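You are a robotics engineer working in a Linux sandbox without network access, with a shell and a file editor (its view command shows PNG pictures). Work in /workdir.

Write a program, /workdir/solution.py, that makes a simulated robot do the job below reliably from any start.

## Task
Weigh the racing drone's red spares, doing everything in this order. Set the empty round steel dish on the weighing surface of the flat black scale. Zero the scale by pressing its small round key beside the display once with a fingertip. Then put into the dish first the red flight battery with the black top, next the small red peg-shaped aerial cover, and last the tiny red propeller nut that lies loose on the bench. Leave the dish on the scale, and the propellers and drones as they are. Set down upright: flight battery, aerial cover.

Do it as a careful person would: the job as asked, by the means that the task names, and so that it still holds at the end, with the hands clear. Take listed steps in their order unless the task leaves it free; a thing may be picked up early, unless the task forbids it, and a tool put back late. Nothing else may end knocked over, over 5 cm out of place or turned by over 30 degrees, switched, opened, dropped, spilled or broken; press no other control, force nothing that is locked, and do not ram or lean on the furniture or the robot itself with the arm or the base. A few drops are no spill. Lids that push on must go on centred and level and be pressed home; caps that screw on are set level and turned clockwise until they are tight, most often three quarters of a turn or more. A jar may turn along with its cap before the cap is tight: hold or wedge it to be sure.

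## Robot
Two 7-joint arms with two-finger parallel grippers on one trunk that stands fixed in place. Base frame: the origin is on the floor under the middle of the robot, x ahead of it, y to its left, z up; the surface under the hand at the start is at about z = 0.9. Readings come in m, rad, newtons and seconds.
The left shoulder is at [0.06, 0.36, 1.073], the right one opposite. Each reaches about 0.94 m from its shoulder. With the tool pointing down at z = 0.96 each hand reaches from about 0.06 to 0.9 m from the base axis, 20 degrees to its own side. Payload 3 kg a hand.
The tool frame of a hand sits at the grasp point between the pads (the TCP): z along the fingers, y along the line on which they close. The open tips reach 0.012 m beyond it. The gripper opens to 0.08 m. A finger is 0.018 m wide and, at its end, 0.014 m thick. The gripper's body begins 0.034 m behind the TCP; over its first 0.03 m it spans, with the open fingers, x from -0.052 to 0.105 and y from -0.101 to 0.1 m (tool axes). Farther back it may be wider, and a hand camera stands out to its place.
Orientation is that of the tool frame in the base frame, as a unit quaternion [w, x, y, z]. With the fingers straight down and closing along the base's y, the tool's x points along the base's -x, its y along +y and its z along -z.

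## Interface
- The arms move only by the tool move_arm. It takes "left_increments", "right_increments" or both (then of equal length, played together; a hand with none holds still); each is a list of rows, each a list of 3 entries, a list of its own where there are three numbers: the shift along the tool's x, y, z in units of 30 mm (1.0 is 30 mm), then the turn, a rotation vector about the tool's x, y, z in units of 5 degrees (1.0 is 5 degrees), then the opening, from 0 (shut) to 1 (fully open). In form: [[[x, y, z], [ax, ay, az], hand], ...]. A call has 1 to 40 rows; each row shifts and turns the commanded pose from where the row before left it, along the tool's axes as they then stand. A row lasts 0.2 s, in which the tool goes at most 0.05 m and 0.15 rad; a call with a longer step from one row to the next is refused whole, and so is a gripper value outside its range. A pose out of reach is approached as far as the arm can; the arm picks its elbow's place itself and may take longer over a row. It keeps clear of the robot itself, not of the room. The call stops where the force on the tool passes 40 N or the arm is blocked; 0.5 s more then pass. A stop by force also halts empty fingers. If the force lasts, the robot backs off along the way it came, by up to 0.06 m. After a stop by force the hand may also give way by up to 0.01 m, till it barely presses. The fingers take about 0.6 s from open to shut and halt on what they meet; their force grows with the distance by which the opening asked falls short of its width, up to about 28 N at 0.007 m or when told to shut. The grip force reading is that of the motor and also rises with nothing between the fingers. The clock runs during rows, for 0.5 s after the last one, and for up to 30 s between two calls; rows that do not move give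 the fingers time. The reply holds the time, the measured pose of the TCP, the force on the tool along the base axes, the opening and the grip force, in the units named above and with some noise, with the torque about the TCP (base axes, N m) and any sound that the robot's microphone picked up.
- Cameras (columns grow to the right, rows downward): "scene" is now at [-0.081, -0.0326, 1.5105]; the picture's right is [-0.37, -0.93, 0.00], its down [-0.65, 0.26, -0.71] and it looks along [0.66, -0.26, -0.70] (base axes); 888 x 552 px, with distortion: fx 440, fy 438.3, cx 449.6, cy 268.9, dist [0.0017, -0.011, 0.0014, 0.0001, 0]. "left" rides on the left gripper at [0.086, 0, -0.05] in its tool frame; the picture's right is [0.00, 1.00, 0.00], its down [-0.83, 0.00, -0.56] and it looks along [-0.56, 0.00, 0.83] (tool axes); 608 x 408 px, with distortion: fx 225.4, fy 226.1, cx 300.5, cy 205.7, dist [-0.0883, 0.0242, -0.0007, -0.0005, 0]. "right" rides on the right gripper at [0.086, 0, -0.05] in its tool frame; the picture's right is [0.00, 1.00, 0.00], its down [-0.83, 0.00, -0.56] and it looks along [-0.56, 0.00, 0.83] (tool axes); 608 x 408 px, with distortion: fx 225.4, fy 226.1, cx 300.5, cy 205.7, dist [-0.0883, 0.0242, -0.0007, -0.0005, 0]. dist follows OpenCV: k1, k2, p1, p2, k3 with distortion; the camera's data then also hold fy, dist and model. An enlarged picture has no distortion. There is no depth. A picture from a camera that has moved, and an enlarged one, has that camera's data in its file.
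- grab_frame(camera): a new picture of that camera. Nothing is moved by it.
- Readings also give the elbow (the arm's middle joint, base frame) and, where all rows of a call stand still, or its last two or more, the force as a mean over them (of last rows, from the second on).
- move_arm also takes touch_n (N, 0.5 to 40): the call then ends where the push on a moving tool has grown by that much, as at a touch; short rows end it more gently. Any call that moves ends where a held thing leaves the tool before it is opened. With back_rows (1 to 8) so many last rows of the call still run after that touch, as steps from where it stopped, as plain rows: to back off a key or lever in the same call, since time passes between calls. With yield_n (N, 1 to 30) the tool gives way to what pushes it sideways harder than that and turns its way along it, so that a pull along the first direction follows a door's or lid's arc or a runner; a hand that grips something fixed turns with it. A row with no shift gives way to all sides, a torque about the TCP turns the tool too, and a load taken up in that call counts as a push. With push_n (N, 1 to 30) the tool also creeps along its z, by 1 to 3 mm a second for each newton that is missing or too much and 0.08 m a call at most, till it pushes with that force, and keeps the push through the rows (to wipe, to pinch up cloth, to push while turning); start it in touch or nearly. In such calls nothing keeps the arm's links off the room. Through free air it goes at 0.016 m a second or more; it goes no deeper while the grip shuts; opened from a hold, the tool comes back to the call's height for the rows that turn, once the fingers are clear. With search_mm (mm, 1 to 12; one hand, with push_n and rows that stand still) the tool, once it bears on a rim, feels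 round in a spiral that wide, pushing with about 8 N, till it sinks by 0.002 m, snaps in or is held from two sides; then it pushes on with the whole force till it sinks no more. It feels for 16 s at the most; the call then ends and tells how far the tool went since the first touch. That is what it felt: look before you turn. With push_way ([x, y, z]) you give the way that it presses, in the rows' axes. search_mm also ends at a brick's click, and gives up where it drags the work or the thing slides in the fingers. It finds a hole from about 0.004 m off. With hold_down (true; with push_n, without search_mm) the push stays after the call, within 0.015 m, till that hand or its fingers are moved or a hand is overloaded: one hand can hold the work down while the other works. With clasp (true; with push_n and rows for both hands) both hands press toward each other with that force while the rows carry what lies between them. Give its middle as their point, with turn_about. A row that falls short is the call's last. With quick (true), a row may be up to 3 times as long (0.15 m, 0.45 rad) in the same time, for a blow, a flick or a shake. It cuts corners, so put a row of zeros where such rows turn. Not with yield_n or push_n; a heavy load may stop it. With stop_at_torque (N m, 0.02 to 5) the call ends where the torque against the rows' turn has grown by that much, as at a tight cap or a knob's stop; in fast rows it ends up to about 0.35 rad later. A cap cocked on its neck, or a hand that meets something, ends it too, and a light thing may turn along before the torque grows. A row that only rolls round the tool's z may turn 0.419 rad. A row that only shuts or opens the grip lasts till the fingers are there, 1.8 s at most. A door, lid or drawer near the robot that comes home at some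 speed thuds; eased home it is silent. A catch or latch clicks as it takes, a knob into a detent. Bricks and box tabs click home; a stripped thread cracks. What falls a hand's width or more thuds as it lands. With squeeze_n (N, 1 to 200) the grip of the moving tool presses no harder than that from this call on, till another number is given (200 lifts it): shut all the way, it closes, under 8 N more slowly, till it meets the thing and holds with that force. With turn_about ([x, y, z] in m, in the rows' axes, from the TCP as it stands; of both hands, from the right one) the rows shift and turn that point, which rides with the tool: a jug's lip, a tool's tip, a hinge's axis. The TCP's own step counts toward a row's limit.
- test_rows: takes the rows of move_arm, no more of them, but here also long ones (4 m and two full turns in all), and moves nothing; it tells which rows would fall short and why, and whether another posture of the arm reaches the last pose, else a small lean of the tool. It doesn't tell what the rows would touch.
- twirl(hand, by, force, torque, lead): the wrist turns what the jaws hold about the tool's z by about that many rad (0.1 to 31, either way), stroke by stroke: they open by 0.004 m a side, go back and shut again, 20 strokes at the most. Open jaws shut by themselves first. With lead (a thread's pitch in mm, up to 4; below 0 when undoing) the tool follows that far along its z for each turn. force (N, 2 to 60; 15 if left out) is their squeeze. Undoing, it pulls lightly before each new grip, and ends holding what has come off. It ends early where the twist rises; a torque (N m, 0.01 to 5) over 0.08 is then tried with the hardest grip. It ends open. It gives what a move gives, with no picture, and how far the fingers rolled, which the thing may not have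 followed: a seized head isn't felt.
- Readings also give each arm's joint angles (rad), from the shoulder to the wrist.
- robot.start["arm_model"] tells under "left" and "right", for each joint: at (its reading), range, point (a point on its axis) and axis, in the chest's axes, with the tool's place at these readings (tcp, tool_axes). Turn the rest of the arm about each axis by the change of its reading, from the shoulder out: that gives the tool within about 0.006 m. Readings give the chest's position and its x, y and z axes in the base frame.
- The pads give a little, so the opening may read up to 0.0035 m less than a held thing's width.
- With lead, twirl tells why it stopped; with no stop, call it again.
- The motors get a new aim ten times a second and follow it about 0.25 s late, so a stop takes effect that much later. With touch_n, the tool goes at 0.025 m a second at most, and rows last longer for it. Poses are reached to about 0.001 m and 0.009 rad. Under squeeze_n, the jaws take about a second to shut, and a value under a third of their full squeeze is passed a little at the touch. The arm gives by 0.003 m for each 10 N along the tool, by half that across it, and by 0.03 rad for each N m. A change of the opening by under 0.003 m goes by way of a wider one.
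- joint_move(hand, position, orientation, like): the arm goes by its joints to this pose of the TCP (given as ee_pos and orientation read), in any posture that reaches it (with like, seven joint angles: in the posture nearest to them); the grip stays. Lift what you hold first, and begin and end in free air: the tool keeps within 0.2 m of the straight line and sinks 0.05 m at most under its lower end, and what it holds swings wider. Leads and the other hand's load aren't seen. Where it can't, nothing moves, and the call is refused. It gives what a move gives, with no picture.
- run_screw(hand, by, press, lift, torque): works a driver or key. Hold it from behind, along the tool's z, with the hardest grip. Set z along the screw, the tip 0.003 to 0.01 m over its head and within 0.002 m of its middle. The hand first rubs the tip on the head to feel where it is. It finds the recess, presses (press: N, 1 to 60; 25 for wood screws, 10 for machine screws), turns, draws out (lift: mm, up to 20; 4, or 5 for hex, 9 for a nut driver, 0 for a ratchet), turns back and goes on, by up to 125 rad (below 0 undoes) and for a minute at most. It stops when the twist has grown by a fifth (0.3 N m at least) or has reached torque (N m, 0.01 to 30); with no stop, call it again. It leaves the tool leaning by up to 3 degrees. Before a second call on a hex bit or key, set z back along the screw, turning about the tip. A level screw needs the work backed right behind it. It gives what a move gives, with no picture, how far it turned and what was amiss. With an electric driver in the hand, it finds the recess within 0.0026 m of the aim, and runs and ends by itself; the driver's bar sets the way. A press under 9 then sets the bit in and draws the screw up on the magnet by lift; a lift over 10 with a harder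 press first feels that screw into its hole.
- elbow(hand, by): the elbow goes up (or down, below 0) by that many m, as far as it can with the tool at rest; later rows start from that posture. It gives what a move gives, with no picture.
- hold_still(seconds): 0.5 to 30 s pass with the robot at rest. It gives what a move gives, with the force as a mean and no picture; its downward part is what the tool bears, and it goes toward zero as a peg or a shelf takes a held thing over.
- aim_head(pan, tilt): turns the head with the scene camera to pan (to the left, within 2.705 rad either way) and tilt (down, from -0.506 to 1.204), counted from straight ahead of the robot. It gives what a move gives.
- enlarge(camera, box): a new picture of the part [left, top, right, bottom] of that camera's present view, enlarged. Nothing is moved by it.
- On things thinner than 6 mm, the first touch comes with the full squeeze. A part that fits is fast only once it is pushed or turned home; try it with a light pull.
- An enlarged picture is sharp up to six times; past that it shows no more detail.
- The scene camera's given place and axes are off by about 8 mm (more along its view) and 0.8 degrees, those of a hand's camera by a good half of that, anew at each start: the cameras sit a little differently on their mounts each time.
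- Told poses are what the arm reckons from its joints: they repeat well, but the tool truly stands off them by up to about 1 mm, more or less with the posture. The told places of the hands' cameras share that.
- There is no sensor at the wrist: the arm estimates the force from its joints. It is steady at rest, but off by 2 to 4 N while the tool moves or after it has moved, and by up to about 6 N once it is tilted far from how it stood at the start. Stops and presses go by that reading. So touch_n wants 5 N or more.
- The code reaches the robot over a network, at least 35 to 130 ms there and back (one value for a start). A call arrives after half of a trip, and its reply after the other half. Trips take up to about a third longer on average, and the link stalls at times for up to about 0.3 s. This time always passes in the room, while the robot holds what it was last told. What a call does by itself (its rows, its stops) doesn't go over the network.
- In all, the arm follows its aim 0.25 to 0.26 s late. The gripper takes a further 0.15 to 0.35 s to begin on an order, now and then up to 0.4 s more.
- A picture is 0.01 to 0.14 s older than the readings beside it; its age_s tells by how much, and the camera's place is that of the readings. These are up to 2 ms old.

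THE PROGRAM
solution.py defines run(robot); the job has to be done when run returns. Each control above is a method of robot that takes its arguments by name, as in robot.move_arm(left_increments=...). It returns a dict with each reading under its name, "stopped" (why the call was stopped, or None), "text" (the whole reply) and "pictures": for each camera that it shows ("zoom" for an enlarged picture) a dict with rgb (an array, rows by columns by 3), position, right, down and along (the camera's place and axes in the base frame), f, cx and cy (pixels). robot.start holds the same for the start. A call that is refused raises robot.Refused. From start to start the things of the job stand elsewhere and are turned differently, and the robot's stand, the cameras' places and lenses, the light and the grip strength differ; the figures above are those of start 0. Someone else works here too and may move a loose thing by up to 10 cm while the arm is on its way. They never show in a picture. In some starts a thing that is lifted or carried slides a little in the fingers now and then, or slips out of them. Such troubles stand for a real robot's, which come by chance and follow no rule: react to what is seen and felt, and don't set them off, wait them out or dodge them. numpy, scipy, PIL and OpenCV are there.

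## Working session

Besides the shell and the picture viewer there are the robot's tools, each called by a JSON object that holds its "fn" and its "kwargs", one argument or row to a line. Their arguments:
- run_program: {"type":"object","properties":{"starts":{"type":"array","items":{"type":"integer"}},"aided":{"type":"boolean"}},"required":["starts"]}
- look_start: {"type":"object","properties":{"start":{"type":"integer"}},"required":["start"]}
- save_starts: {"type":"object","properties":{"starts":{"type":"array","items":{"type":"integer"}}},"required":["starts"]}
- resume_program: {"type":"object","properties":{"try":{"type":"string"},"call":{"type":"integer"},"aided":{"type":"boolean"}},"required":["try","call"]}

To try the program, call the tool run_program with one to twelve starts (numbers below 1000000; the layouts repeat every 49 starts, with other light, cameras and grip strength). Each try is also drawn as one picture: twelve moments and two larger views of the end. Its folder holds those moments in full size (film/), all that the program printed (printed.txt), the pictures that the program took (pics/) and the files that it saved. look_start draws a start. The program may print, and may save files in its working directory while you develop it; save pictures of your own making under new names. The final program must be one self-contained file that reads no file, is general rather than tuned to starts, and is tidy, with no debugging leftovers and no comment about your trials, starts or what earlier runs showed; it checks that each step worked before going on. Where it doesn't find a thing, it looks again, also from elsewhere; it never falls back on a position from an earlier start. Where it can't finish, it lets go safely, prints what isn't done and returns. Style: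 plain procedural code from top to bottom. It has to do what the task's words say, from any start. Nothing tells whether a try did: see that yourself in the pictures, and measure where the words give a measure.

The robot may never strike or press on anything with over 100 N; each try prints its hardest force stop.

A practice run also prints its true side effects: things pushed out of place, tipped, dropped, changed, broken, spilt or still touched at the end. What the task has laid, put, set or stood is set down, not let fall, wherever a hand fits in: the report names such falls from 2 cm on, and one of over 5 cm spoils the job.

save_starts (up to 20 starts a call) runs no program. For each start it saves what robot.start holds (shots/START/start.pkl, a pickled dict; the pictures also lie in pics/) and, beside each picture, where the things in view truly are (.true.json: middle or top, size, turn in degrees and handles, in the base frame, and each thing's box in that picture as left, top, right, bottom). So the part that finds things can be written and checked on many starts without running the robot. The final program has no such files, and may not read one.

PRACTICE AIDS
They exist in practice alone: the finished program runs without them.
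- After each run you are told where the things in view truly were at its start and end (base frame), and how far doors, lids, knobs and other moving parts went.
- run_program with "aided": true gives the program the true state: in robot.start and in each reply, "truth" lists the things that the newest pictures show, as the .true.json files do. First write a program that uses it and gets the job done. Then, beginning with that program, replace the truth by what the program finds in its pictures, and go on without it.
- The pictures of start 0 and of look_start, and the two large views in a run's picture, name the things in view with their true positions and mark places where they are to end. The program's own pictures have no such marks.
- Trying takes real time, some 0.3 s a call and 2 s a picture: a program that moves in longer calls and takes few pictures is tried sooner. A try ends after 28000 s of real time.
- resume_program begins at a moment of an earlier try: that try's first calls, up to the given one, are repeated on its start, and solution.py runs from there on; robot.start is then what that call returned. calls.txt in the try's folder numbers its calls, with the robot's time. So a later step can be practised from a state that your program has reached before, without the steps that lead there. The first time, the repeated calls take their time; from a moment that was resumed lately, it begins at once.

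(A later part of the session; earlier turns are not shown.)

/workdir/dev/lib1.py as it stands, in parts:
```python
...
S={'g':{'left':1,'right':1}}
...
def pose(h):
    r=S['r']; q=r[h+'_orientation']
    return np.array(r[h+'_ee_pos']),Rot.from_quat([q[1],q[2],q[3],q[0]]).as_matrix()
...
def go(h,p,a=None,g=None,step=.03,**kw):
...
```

```bash
cd /workdir; cat dev/lib1.py > solution.py; cat >> solution.py <<'E'
import pickle
def show(*a):pass
def run(robot):
    S['r']=robot.start;S['robot']=robot;Z=np.array([0,0,1.]);D=[];T={}
    def shot(tag,cam,box=None):
        if cam!='scene':S['r']=robot.hold_still(seconds=.5)
        r=robot.enlarge(camera=cam,box=box) if box else robot.grab_frame(camera=cam)
        for t in r['truth']:
            n=t['name']
            if n=='propeller nut' and t['centre'][2]>.92: continue
            if n in T and 'centre' in t and 'large' not in n and 'medium' not in n and np.linalg.norm(np.subtract(t['centre'],T[n]['centre']))>.005: print('MOVED',tag,n,T[n]['centre'],t['centre'],t.get('yaw'))
            T[n]=t
        D.append((tag,cam,dict(list(r['pictures'].values())[0]),dict(T)))
    S['r']=robot.aim_head(pan=-.1,tilt=.75)
    for h,s in(('left',1),('right',-1)):
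        go(h,np.r_[pose(h)[0][:2],1.28],step=.045);go(h,[.42,.45*s,1.36],(0,0,0),step=.045)
    shot('head','scene');shot('headzoom','scene',[244,152,644,400])
    for h,s,P in(('left',-1,[(.33,.3),(.37,.2),(.47,.25),(.5,.13),(.6,.17),(.66,.08),(.75,.1)]),('right',1,[(.42,-.28),(.47,-.2),(.57,-.24),(.6,-.13),(.68,-.14),(.72,-.05),(.78,-.1)])):
        for i,p in enumerate(P):
            go(h,[*p,1.23 if h=='left' else 1.18],(s*(-30+36*i),(-30,-12)[i%2],0),step=.045);shot('survey',h)
        if h=='left':go(h,[.42,.45,1.36],(0,0,0),step=.045)
    C=lambda n:np.array(T[n].get('centre',T[n].get('top')))
    h='right'
    for n,a,dz,g,off in(('aerial cover',(200,-35,0),.065,.04,(-.03,-.01,0)),('flight battery',(T['flight battery']['yaw']%90+90,0,0),.075,.07,(0,0,0)),('kitchen scale tare button',(150,0,0),.16,0,(0,-.04,0)),('propeller nut',(60,0,0),.04,.03,(0,0,0)),('steel parts dish',(0,0,-15),.055,.03,(0,.075,0))):
        if n=='aerial cover' and C(n)[0]>.9:off=(-.09,-.04,0)
        go(h,C(n)+off+.2*Z-([.06,.03,0] if n=='aerial cover' else 0),a,g,step=.045);shot(n+' high',h)
        go(h,C(n)+off+(dz+.06)*Z,a);shot(n+' mid',h);shot(n+' midzoom',h,[152,60,456,264])
        go(h,C(n)+off+dz*Z,a);shot(n+' low',h)
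        go(h,pose(h)[0]+[-.03,-.01,.1],a)
    pickle.dump(D,open('data.pkl','wb'))
E
```

```text
(no output)
```

{"fn": "run_program", "kwargs": {
  "starts": [3,5,10,25,6,17],
  "aided": true
}}

```text
start 3: the program ran to its end; ended at 122 s after 110 calls; force stops 0; side effects: none; picture: runs/011_start3/film.png
truly, at the start (base frame, m): steel parts dish middle [0.419, -0.131, 0.921], turned 171.0 degrees; kitchen scale pan top [0.432, 0.11, 0.918], turned 90.0 degrees; kitchen scale tare button middle [0.524, 0.158, 0.919], slid to -0.0 (shut 0.0, open 0.002); flight battery middle [0.653, -0.2, 0.939], turned 148.0 degrees; dish top [0.419, -0.131, 0.914], turned 171.0 degrees; aerial cover middle [0.927, 0.073, 0.914], turned -90.0 degrees; propeller nut middle [0.477, -0.026, 0.903], turned -90.0 degrees; propeller nut middle [0.521, 0.251, 1.072], turned -90.0 degrees; research drone rear right motor middle [0.521, 0.251, 1.054], turned to -0.0 degrees (shut 0.0, open 360.0); propeller nut middle [0.598, -0.275, 0.993], turned -90.0 degrees; large clockwise propeller middle [0.616, -0.283, 0.986], turned -22.0 degrees; survey drone front left motor middle [0.598, -0.275, 0.976], turned to 0.0 degrees (shut 0.0, open 360.0); propeller nut middle [0.389, -0.293, 0.993], turned -90.0 degrees; large anticlockwise propeller middle [0.372, -0.303, 0.986], turned -150.0 degrees; survey drone front right motor middle [0.389, -0.293, 0.976], turned to 0.0 degrees (shut 0.0, open 360.0); propeller nut middle [0.755, 0.352, 1.07], turned -90.0 degrees
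truly, at the end (base frame, m): steel parts dish middle [0.419, -0.131, 0.921], turned 171.0 degrees; kitchen scale pan top [0.432, 0.11, 0.918], turned 90.0 degrees; kitchen scale tare button middle [0.524, 0.158, 0.919], slid to -0.0 (shut 0.0, open 0.002); flight battery middle [0.653, -0.2, 0.939], turned 148.0 degrees; dish top [0.419, -0.131, 0.914], turned 171.0 degrees; aerial cover middle [0.927, 0.073, 0.914], turned -90.0 degrees; propeller nut middle [0.477, -0.026, 0.903], turned -90.0 degrees; propeller nut middle [0.389, -0.293, 0.993], turned -90.0 degrees; large anticlockwise propeller middle [0.372, -0.303, 0.986], turned -150.0 degrees; survey drone front right motor middle [0.389, -0.293, 0.976], turned to 0.0 degrees (shut 0.0, open 360.0); kitchen scale middle [0.45, 0.11, 0.909], turned 90.0 degrees; medium clockwise propeller middle [0.606, 0.016, 0.904], turned 44.0 degrees; propeller nut middle [0.598, -0.275, 0.993], turned -90.0 degrees; large clockwise propeller middle [0.616, -0.283, 0.986], turned -22.0 degrees; survey drone front left motor middle [0.598, -0.275, 0.976], turned to 0.0 degrees (shut 0.0, open 360.0); propeller nut middle [0.48, 0.562, 1.072], turned -90.0 degrees
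truly, parts that move: kitchen scale tare button slides from 0 (shut) to 2 (open) mm: -0 at the start, -0 to -0 on the way, -0 at the end; research drone rear right motor turns from 0 (shut) to 360 (open) degrees: -0 at the start, -0 to -0 on the way, -0 at the end; survey drone front left motor turns from 0 (shut) to 360 (open) degrees: 0 at the start, 0 to 0 on the way, 0 at the end; survey drone front right motor turns from 0 (shut) to 360 (open) degrees: 0 at the start, 0 to 0 on the way, 0 at the end; research drone front left motor turns from 0 (shut) to 360 (open) degrees: -0 at the start, -0 to -0 on the way, -0 at the end; research drone front right motor turns from 0 (shut) to 360 (open) degrees: -0 at the start, -0 to -0 on the way, -0 at the end; research drone rear left motor turns from 0 (shut) to 360 (open) degrees: -0 at the start, -0 to -0 on the way, -0 at the end; second research drone front right motor turns from 0 (shut) to 360 (open) degrees: -0 at the start, -0 to -0 on the way, -0 at the end
MOVED head usb plug [0.398, 0.502, 1.019] [0.375, 0.486, 1.017] -122.0
MOVED head usb plug [0.375, 0.486, 1.017] [0.362, 0.469, 1.016] -122.0
MOVED headzoom usb plug [0.362, 0.469, 1.016] [0.398, 0.502, 1.019] -122.0
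MOVED headzoom usb plug [0.398, 0.502, 1.019] [0.375, 0.486, 1.017] -122.0
MOVED headzoom usb plug [0.375, 0.486, 1.017] [0.362, 0.469, 1.016] -122.0
MOVED survey usb plug [0.362, 0.469, 1.016] [0.375, 0.486, 1.017] -122.0
MOVED survey usb plug [0.375, 0.486, 1.017] [0.398, 0.502, 1.019] -122.0
MOVED survey usb plug [0.398, 0.502, 1.019] [0.362, 0.469, 1.016] -122.0
MOVED survey usb plug [0.362, 0.469, 1.016] [0.375, 0.486, 1.017] -122.0
MOVED survey usb plug [0.375, 0.486, 1.017] [0.362, 0.469, 1.016] -122.0
MOVED survey usb plug [0.362, 0.469, 1.016] [0.375, 0.486, 1.017] -122.0

start 5: the program ran to its end; ended at 125 s after 110 calls; force stops 0; side effects: none; picture: runs/011_start5/film.png
truly, at the start (base frame, m): steel parts dish middle [0.37, -0.22, 0.921], turned -90.0 degrees; kitchen scale pan top [0.332, 0.06, 0.918], turned 90.0 degrees; kitchen scale tare button middle [0.424, 0.109, 0.919], slid to -0.0 (shut 0.0, open 0.002); flight battery middle [0.492, -0.231, 0.939], turned -68.0 degrees; dish top [0.37, -0.22, 0.914], turned -90.0 degrees; aerial cover middle [0.827, 0.024, 0.914], turned -90.0 degrees; propeller nut middle [0.377, -0.076, 0.903], turned -90.0 degrees; propeller nut middle [0.421, 0.201, 1.072], turned -90.0 degrees; research drone rear right motor middle [0.421, 0.201, 1.054], turned to -0.0 degrees (shut 0.0, open 360.0); large clockwise propeller middle [0.517, -0.333, 0.986], turned -22.0 degrees; survey drone front left motor middle [0.499, -0.325, 0.976], turned to 0.0 degrees (shut 0.0, open 360.0); propeller nut middle [0.655, 0.302, 1.07], turned -90.0 degrees; second research drone front right motor middle [0.655, 0.302, 1.052], turned to -0.0 degrees (shut 0.0, open 360.0); propeller nut middle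 [0.813, -0.208, 0.936], turned -90.0 degrees; sensor frame middle [0.715, -0.593, 0.953], turned -90.0 degrees; propeller nut middle [0.637, -0.159, 0.936], turned -90.0 degrees
truly, at the end (base frame, m): steel parts dish middle [0.37, -0.22, 0.921], turned -90.0 degrees; kitchen scale pan top [0.332, 0.06, 0.918], turned 90.0 degrees; kitchen scale tare button middle [0.424, 0.109, 0.919], slid to -0.0 (shut 0.0, open 0.002); flight battery middle [0.492, -0.231, 0.939], turned -68.0 degrees; dish top [0.37, -0.22, 0.914], turned -90.0 degrees; aerial cover middle [0.827, 0.024, 0.914], turned -90.0 degrees; propeller nut middle [0.377, -0.076, 0.903], turned -90.0 degrees; propeller nut middle [0.289, -0.342, 0.993], turned -90.0 degrees; large anticlockwise propeller middle [0.272, -0.353, 0.986], turned -150.0 degrees; survey drone front right motor middle [0.289, -0.342, 0.976], turned to 0.0 degrees (shut 0.0, open 360.0); propeller nut middle [0.499, -0.325, 0.993], turned -90.0 degrees; large clockwise propeller middle [0.517, -0.333, 0.986], turned -22.0 degrees; survey drone front left motor middle [0.499, -0.325, 0.976], turned to 0.0 degrees (shut 0.0, open 360.0); medium clockwise propeller middle [0.506, -0.034, 0.904], turned 44.0 degrees; kitchen scale middle [0.35, 0.06, 0.909], turned 90.0 degrees; propeller nut middle [0.382, 0.512, 1.072], turned -90.0 degrees
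truly, parts that move: kitchen scale tare button slides from 0 (shut) to 2 (open) mm: -0 at the start, -0 to -0 on the way, -0 at the end; research drone rear right motor turns from 0 (shut) to 360 (open) degrees: -0 at the start, -0 to -0 on the way, -0 at the end; survey drone front left motor turns from 0 (shut) to 360 (open) degrees: 0 at the start, 0 to 0 on the way, 0 at the end; second research drone front right motor turns from 0 (shut) to 360 (open) degrees: -0 at the start, -0 to -0 on the way, -0 at the end; far racing drone rear right motor turns from 0 (shut) to 360 (open) degrees: -0 at the start, -0 to -0 on the way, -0 at the end; research drone front left motor turns from 0 (shut) to 360 (open) degrees: 0 at the start, 0 to 0 on the way, 0 at the end; research drone rear left motor turns from 0 (shut) to 360 (open) degrees: 0 at the start, 0 to 0 on the way, 0 at the end; research drone front right motor turns from 0 (shut) to 360 (open) degrees: -0 at the start, -0 to -0 on the way, -0 at the end
MOVED head usb plug [0.299, 0.452, 1.019] [0.276, 0.436, 1.017] -122.0
MOVED headzoom usb plug [0.276, 0.436, 1.017] [0.299, 0.452, 1.019] -122.0
MOVED headzoom usb plug [0.299, 0.452, 1.019] [0.276, 0.436, 1.017] -122.0
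MOVED survey usb plug [0.276, 0.436, 1.017] [0.263, 0.419, 1.016] -122.0
MOVED survey usb plug [0.263, 0.419, 1.016] [0.276, 0.436, 1.017] -122.0
MOVED survey usb cable [0.317, 0.473, 1.004] [0.238, 0.395, 1.006] None
MOVED survey usb plug [0.276, 0.436, 1.017] [0.299, 0.452, 1.019] -122.0
MOVED survey usb plug [0.299, 0.452, 1.019] [0.263, 0.419, 1.016] -122.0
MOVED survey usb plug [0.263, 0.419, 1.016] [0.276, 0.436, 1.017] -122.0

start 10: the program ran to its end; ended at 116 s after 110 calls; force stops 0; side effects: none; picture: runs/011_start10/film.png
truly, at the start (base frame, m): steel parts dish middle [0.37, -0.22, 0.921], turned -90.0 degrees; kitchen scale pan top [0.332, 0.06, 0.918], turned 90.0 degrees; kitchen scale tare button middle [0.424, 0.109, 0.919], slid to -0.0 (shut 0.0, open 0.002); flight battery middle [0.527, -0.234, 0.939], turned 42.0 degrees; dish top [0.37, -0.22, 0.914], turned -90.0 degrees; aerial cover middle [0.827, 0.024, 0.914], turned -90.0 degrees; propeller nut middle [0.377, -0.076, 0.903], turned -90.0 degrees; propeller nut middle [0.424, 0.202, 1.072], turned -90.0 degrees; research drone rear right motor middle [0.424, 0.202, 1.054], turned to -0.0 degrees (shut 0.0, open 360.0); kitchen scale middle [0.35, 0.06, 0.909], turned 90.0 degrees; propeller nut middle [0.499, -0.325, 0.993], turned -90.0 degrees; large clockwise propeller middle [0.517, -0.333, 0.986], turned -22.0 degrees; survey drone front left motor middle [0.499, -0.325, 0.976], turned to 0.0 degrees (shut 0.0, open 360.0); propeller nut middle [0.253, 0.284, 1.072], turned -90.0 degrees; research drone front right motor middle [0.253, 0.284, 1.054], turned to 0.0 degrees (shut 0.0, open 360.0); propeller nut middle [0.813, -0.208, 0.936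], turned -90.0 degrees
truly, at the end (base frame, m): steel parts dish middle [0.37, -0.22, 0.921], turned -90.0 degrees; kitchen scale pan top [0.332, 0.06, 0.918], turned 90.0 degrees; kitchen scale tare button middle [0.424, 0.109, 0.919], slid to -0.0 (shut 0.0, open 0.002); flight battery middle [0.527, -0.234, 0.939], turned 42.0 degrees; dish top [0.37, -0.22, 0.914], turned -90.0 degrees; aerial cover middle [0.827, 0.024, 0.914], turned -90.0 degrees; propeller nut middle [0.298, -0.048, 0.903], turned -88.0 degrees; propeller nut middle [0.289, -0.342, 0.993], turned -90.0 degrees; large anticlockwise propeller middle [0.272, -0.353, 0.986], turned -150.0 degrees; survey drone front right motor middle [0.289, -0.342, 0.976], turned to 0.0 degrees (shut 0.0, open 360.0); propeller nut middle [0.499, -0.325, 0.993], turned -90.0 degrees; large clockwise propeller middle [0.517, -0.333, 0.986], turned -22.0 degrees; survey drone front left motor middle [0.499, -0.325, 0.976], turned to 0.0 degrees (shut 0.0, open 360.0); medium clockwise propeller middle [0.506, -0.034, 0.904], turned 44.0 degrees; kitchen scale middle [0.35, 0.06, 0.909], turned 90.0 degrees; propeller nut middle [0.384, 0.513, 1.072], turned -90.0 degrees
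truly, parts that move: kitchen scale tare button slides from 0 (shut) to 2 (open) mm: -0 at the start, -0 to -0 on the way, -0 at the end; research drone rear right motor turns from 0 (shut) to 360 (open) degrees: -0 at the start, -0 to -0 on the way, -0 at the end; survey drone front left motor turns from 0 (shut) to 360 (open) degrees: 0 at the start, 0 to 0 on the way, 0 at the end; research drone front right motor turns from 0 (shut) to 360 (open) degrees: 0 at the start, 0 to 0 on the way, 0 at the end; far racing drone rear right motor turns from 0 (shut) to 360 (open) degrees: -0 at the start, -0 to -0 on the way, -0 at the end; research drone front left motor turns from 0 (shut) to 360 (open) degrees: 0 at the start, 0 to 0 on the way, 0 at the end; research drone rear left motor turns from 0 (shut) to 360 (open) degrees: 0 at the start, 0 to 0 on the way, 0 at the end; second research drone front right motor turns from 0 (shut) to 360 (open) degrees: -0 at the start, -0 to -0 on the way, -0 at the end
MOVED head usb plug [0.301, 0.453, 1.019] [0.279, 0.437, 1.017] -122.0
MOVED headzoom usb plug [0.279, 0.437, 1.017] [0.301, 0.453, 1.019] -122.0
MOVED headzoom usb plug [0.301, 0.453, 1.019] [0.279, 0.437, 1.017] -122.0
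MOVED survey usb plug [0.279, 0.437, 1.017] [0.265, 0.421, 1.016] -122.0
MOVED survey usb plug [0.265, 0.421, 1.016] [0.279, 0.437, 1.017] -122.0
MOVED survey usb cable [0.32, 0.475, 1.004] [0.241, 0.397, 1.006] None
MOVED survey usb plug [0.279, 0.437, 1.017] [0.301, 0.453, 1.019] -122.0
MOVED survey usb plug [0.301, 0.453, 1.019] [0.265, 0.421, 1.016] -122.0
MOVED survey usb plug [0.265, 0.421, 1.016] [0.279, 0.437, 1.017] -122.0
MOVED propeller nut low propeller nut [0.377, -0.076, 0.903] [0.298, -0.048, 0.903] -88.0

start 25: the program ran to its end; ended at 116 s after 110 calls; force stops 0; side effects: none; picture: runs/011_start25/film.png
truly, at the start (base frame, m): steel parts dish middle [0.47, -0.22, 0.921], turned -90.0 degrees; kitchen scale pan top [0.432, 0.06, 0.918], turned 90.0 degrees; kitchen scale tare button middle [0.524, 0.108, 0.919], slid to -0.0 (shut 0.0, open 0.002); flight battery middle [0.647, -0.245, 0.939], turned -5.0 degrees; dish top [0.47, -0.22, 0.914], turned -90.0 degrees; aerial cover middle [0.927, 0.023, 0.914], turned -90.0 degrees; propeller nut middle [0.477, -0.076, 0.903], turned -90.0 degrees; propeller nut middle [0.521, 0.201, 1.072], turned -90.0 degrees; research drone rear right motor middle [0.521, 0.201, 1.054], turned to -0.0 degrees (shut 0.0, open 360.0); propeller nut middle [0.755, 0.302, 1.07], turned -90.0 degrees; second research drone front right motor middle [0.755, 0.302, 1.052], turned to -0.0 degrees (shut 0.0, open 360.0); propeller nut middle [0.389, -0.343, 0.993], turned -90.0 degrees; large anticlockwise propeller middle [0.372, -0.353, 0.986], turned -150.0 degrees; survey drone front right motor middle [0.389, -0.343, 0.976], turned to 0.0 degrees (shut 0.0, open 360.0); propeller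 nut middle [0.598, -0.325, 0.993], turned -90.0 degrees; propeller nut middle [0.645, 0.422, 1.072], turned -90.0 degrees
truly, at the end (base frame, m): steel parts dish middle [0.47, -0.22, 0.921], turned -90.0 degrees; kitchen scale pan top [0.432, 0.06, 0.918], turned 90.0 degrees; kitchen scale tare button middle [0.524, 0.108, 0.919], slid to -0.0 (shut 0.0, open 0.002); flight battery middle [0.647, -0.245, 0.939], turned -5.0 degrees; dish top [0.47, -0.22, 0.914], turned -90.0 degrees; aerial cover middle [0.927, 0.023, 0.914], turned -90.0 degrees; propeller nut middle [0.477, -0.076, 0.903], turned -90.0 degrees; propeller nut middle [0.389, -0.343, 0.993], turned -90.0 degrees; large anticlockwise propeller middle [0.372, -0.353, 0.986], turned -150.0 degrees; survey drone front right motor middle [0.389, -0.343, 0.976], turned to 0.0 degrees (shut 0.0, open 360.0); propeller nut middle [0.598, -0.325, 0.993], turned -90.0 degrees; large clockwise propeller middle [0.616, -0.333, 0.986], turned -22.0 degrees; survey drone front left motor middle [0.598, -0.325, 0.976], turned to 0.0 degrees (shut 0.0, open 360.0); medium clockwise propeller middle [0.606, -0.034, 0.904], turned 44.0 degrees; kitchen scale middle [0.45, 0.06, 0.909], turned 90.0 degrees; propeller nut middle [0.48, 0.512, 1.072], turned -90.0 degrees
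truly, parts that move: kitchen scale tare button slides from 0 (shut) to 2 (open) mm: -0 at the start, -0 to -0 on the way, -0 at the end; research drone rear right motor turns from 0 (shut) to 360 (open) degrees: -0 at the start, -0 to -0 on the way, -0 at the end; second research drone front right motor turns from 0 (shut) to 360 (open) degrees: -0 at the start, -0 to -0 on the way, -0 at the end; survey drone front right motor turns from 0 (shut) to 360 (open) degrees: 0 at the start, 0 to 0 on the way, 0 at the end; survey drone front left motor turns from 0 (shut) to 360 (open) degrees: 0 at the start, 0 to 0 on the way, 0 at the end; research drone front left motor turns from 0 (shut) to 360 (open) degrees: -0 at the start, -0 to -0 on the way, -0 at the end; research drone front right motor turns from 0 (shut) to 360 (open) degrees: -0 at the start, -0 to -0 on the way, -0 at the end; research drone rear left motor turns from 0 (shut) to 360 (open) degrees: -0 at the start, -0 to -0 on the way, -0 at the end
MOVED head usb plug [0.398, 0.452, 1.019] [0.375, 0.436, 1.017] -122.0
MOVED head usb plug [0.375, 0.436, 1.017] [0.362, 0.419, 1.016] -122.0
MOVED headzoom usb plug [0.362, 0.419, 1.016] [0.398, 0.452, 1.019] -122.0
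MOVED headzoom usb plug [0.398, 0.452, 1.019] [0.375, 0.436, 1.017] -122.0
MOVED headzoom usb plug [0.375, 0.436, 1.017] [0.362, 0.419, 1.016] -122.0
MOVED survey usb plug [0.362, 0.419, 1.016] [0.375, 0.436, 1.017] -122.0
MOVED survey usb plug [0.375, 0.436, 1.017] [0.398, 0.452, 1.019] -122.0
MOVED survey usb plug [0.398, 0.452, 1.019] [0.362, 0.419, 1.016] -122.0
MOVED survey usb plug [0.362, 0.419, 1.016] [0.375, 0.436, 1.017] -122.0
MOVED survey usb plug [0.375, 0.436, 1.017] [0.398, 0.452, 1.019] -122.0
MOVED survey usb plug [0.398, 0.452, 1.019] [0.362, 0.419, 1.016] -122.0
MOVED survey usb plug [0.362, 0.419, 1.016] [0.375, 0.436, 1.017] -122.0

start 6: the program ran to its end; ended at 116 s after 110 calls; force stops 0; side effects: none; picture: runs/011_start6/film.png
truly, at the start (base frame, m): steel parts dish middle [0.42, -0.27, 0.921], turned -90.0 degrees; kitchen scale pan top [0.382, 0.01, 0.918], turned 90.0 degrees; kitchen scale tare button middle [0.474, 0.058, 0.919], slid to -0.0 (shut 0.0, open 0.002); flight battery middle [0.621, -0.276, 0.939], turned 132.0 degrees; dish top [0.42, -0.27, 0.914], turned -90.0 degrees; aerial cover middle [0.877, -0.027, 0.914], turned -90.0 degrees; propeller nut middle [0.434, -0.16, 0.903], turned 150.0 degrees; propeller nut middle [0.471, 0.151, 1.072], turned -90.0 degrees; research drone rear right motor middle [0.471, 0.151, 1.054], turned to -0.0 degrees (shut 0.0, open 360.0); propeller nut middle [0.705, 0.252, 1.07], turned -90.0 degrees; second research drone front right motor middle [0.705, 0.252, 1.052], turned to -0.0 degrees (shut 0.0, open 360.0); propeller nut middle [0.339, -0.393, 0.993], turned -90.0 degrees; large anticlockwise propeller middle [0.322, -0.403, 0.986],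 turned -150.0 degrees; medium anticlockwise propeller middle [0.633, 0.013, 0.904], turned -105.0 degrees; survey drone front right motor middle [0.339, -0.393, 0.976], turned to 0.0 degrees (shut 0.0, open 360.0); research drone rear left motor middle [0.595, 0.372, 1.054], turned to -0.0 degrees (shut 0.0, open 360.0)
truly, at the end (base frame, m): steel parts dish middle [0.42, -0.27, 0.921], turned -90.0 degrees; kitchen scale pan top [0.382, 0.01, 0.918], turned 90.0 degrees; kitchen scale tare button middle [0.474, 0.058, 0.919], slid to -0.0 (shut 0.0, open 0.002); flight battery middle [0.621, -0.276, 0.939], turned 132.0 degrees; dish top [0.42, -0.27, 0.914], turned -90.0 degrees; aerial cover middle [0.877, -0.027, 0.914], turned -90.0 degrees; propeller nut middle [0.434, -0.16, 0.903], turned 150.0 degrees; propeller nut middle [0.339, -0.393, 0.993], turned -90.0 degrees; large anticlockwise propeller middle [0.322, -0.403, 0.986], turned -150.0 degrees; survey drone front right motor middle [0.339, -0.393, 0.976], turned to 0.0 degrees (shut 0.0, open 360.0); propeller nut middle [0.548, -0.375, 0.993], turned -90.0 degrees; large clockwise propeller middle [0.566, -0.383, 0.986], turned -22.0 degrees; survey drone front left motor middle [0.548, -0.375, 0.976], turned to 0.0 degrees (shut 0.0, open 360.0); medium clockwise propeller middle [0.555, -0.084, 0.904], turned 44.0 degrees; kitchen scale middle [0.4, 0.01, 0.909], turned 90.0 degrees; propeller nut middle [0.43, 0.462, 1.072], turned -90.0 degrees
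truly, parts that move: kitchen scale tare button slides from 0 (shut) to 2 (open) mm: -0 at the start, -0 to -0 on the way, -0 at the end; research drone rear right motor turns from 0 (shut) to 360 (open) degrees: -0 at the start, -0 to -0 on the way, -0 at the end; second research drone front right motor turns from 0 (shut) to 360 (open) degrees: -0 at the start, -0 to -0 on the way, -0 at the end; survey drone front right motor turns from 0 (shut) to 360 (open) degrees: 0 at the start, 0 to 0 on the way, 0 at the end; research drone rear left motor turns from 0 (shut) to 360 (open) degrees: -0 at the start, -0 to -0 on the way, -0 at the end; survey drone front left motor turns from 0 (shut) to 360 (open) degrees: 0 at the start, 0 to 0 on the way, 0 at the end; research drone front left motor turns from 0 (shut) to 360 (open) degrees: -0 at the start, -0 to -0 on the way, -0 at the end; research drone front right motor turns from 0 (shut) to 360 (open) degrees: -0 at the start, -0 to -0 on the way, -0 at the end
MOVED head usb plug [0.348, 0.402, 1.019] [0.325, 0.386, 1.017] -122.0
MOVED head usb plug [0.325, 0.386, 1.017] [0.312, 0.369, 1.016] -122.0
MOVED headzoom usb plug [0.312, 0.369, 1.016] [0.348, 0.402, 1.019] -122.0
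MOVED headzoom usb plug [0.348, 0.402, 1.019] [0.325, 0.386, 1.017] -122.0
MOVED headzoom usb plug [0.325, 0.386, 1.017] [0.312, 0.369, 1.016] -122.0
MOVED survey usb plug [0.312, 0.369, 1.016] [0.325, 0.386, 1.017] -122.0
MOVED survey usb cable [0.309, 0.409, 0.997] [0.287, 0.345, 1.006] None
MOVED survey usb plug [0.325, 0.386, 1.017] [0.348, 0.402, 1.019] -122.0
MOVED survey usb cable [0.287, 0.345, 1.006] [0.309, 0.409, 0.997] None
MOVED survey usb plug [0.348, 0.402, 1.019] [0.312, 0.369, 1.016] -122.0
MOVED survey usb cable [0.309, 0.409, 0.997] [0.287, 0.345, 1.006] None
MOVED survey usb plug [0.312, 0.369, 1.016] [0.325, 0.386, 1.017] -122.0
MOVED survey usb plug [0.325, 0.386, 1.017] [0.348, 0.402, 1.019] -122.0

start 17: the program ran to its end; ended at 127 s after 110 calls; force stops 0; side effects: none; picture: runs/011_start17/film.png
truly, at the start (base frame, m): steel parts dish middle [0.388, -0.217, 0.921], turned 3.0 degrees; kitchen scale pan top [0.382, 0.06, 0.918], turned 90.0 degrees; kitchen scale tare button middle [0.474, 0.108, 0.919], slid to -0.0 (shut 0.0, open 0.002); flight battery middle [0.563, -0.218, 0.939], turned 146.0 degrees; dish top [0.388, -0.217, 0.914], turned 3.0 degrees; aerial cover middle [0.877, 0.023, 0.914], turned -90.0 degrees; propeller nut middle [0.427, -0.076, 0.903], turned -90.0 degrees; propeller nut middle [0.471, 0.201, 1.072], turned -90.0 degrees; propeller nut middle [0.548, -0.325, 0.993], turned -90.0 degrees; research drone rear right motor middle [0.471, 0.201, 1.054], turned to -0.0 degrees (shut 0.0, open 360.0); large clockwise propeller middle [0.566, -0.333, 0.986], turned -22.0 degrees; survey drone front left motor middle [0.548, -0.325, 0.976], turned to 0.0 degrees (shut 0.0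, open 360.0); survey drone middle [0.461, -0.479, 1.004], turned -90.0 degrees; propeller nut middle [0.339, -0.343, 0.993], turned -90.0 degrees; large anticlockwise propeller middle [0.322, -0.353, 0.986], turned -150.0 degrees; propeller nut middle [0.3, 0.283, 1.072], turned -90.0 degrees
truly, at the end (base frame, m): steel parts dish middle [0.388, -0.217, 0.921], turned 3.0 degrees; kitchen scale pan top [0.382, 0.06, 0.918], turned 90.0 degrees; kitchen scale tare button middle [0.474, 0.108, 0.919], slid to -0.0 (shut 0.0, open 0.002); flight battery middle [0.563, -0.218, 0.939], turned 146.0 degrees; dish top [0.388, -0.217, 0.914], turned 3.0 degrees; aerial cover middle [0.877, 0.023, 0.914], turned -90.0 degrees; propeller nut middle [0.427, -0.076, 0.903], turned -90.0 degrees; propeller nut middle [0.339, -0.343, 0.993], turned -90.0 degrees; large anticlockwise propeller middle [0.322, -0.353, 0.986], turned -150.0 degrees; survey drone front right motor middle [0.339, -0.343, 0.976], turned to 0.0 degrees (shut 0.0, open 360.0); kitchen scale middle [0.4, 0.06, 0.909], turned 90.0 degrees; propeller nut middle [0.548, -0.325, 0.993], turned -90.0 degrees; large clockwise propeller middle [0.566, -0.333, 0.986], turned -22.0 degrees; medium clockwise propeller middle [0.556, -0.034, 0.904], turned 44.0 degrees; survey drone front left motor middle [0.548, -0.325, 0.976], turned to 0.0 degrees (shut 0.0, open 360.0); propeller nut middle [0.43, 0.512, 1.072], turned -90.0 degrees
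truly, parts that move: kitchen scale tare button slides from 0 (shut) to 2 (open) mm: -0 at the start, -0 to -0 on the way, -0 at the end; research drone rear right motor turns from 0 (shut) to 360 (open) degrees: -0 at the start, -0 to -0 on the way, -0 at the end; survey drone front left motor turns from 0 (shut) to 360 (open) degrees: 0 at the start, 0 to 0 on the way, 0 at the end; survey drone front right motor turns from 0 (shut) to 360 (open) degrees: 0 at the start, 0 to 0 on the way, 0 at the end; research drone front left motor turns from 0 (shut) to 360 (open) degrees: -0 at the start, -0 to -0 on the way, -0 at the end; research drone rear left motor turns from 0 (shut) to 360 (open) degrees: -0 at the start, -0 to -0 on the way, -0 at the end; research drone front right motor turns from 0 (shut) to 360 (open) degrees: -0 at the start, -0 to -0 on the way, -0 at the end; second research drone front right motor turns from 0 (shut) to 360 (open) degrees: -0 at the start, -0 to -0 on the way, -0 at the end
MOVED head usb plug [0.348, 0.452, 1.019] [0.325, 0.436, 1.017] -122.0
MOVED head usb plug [0.325, 0.436, 1.017] [0.312, 0.419, 1.016] -122.0
MOVED headzoom usb plug [0.312, 0.419, 1.016] [0.348, 0.452, 1.019] -122.0
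MOVED headzoom usb plug [0.348, 0.452, 1.019] [0.325, 0.436, 1.017] -122.0
MOVED headzoom usb plug [0.325, 0.436, 1.017] [0.312, 0.419, 1.016] -122.0
MOVED survey usb plug [0.312, 0.419, 1.016] [0.325, 0.436, 1.017] -122.0
MOVED survey usb plug [0.325, 0.436, 1.017] [0.348, 0.452, 1.019] -122.0
MOVED survey usb plug [0.348, 0.452, 1.019] [0.312, 0.419, 1.016] -122.0
MOVED survey usb plug [0.312, 0.419, 1.016] [0.325, 0.436, 1.017] -122.0
MOVED survey usb plug [0.325, 0.436, 1.017] [0.348, 0.452, 1.019] -122.0
```

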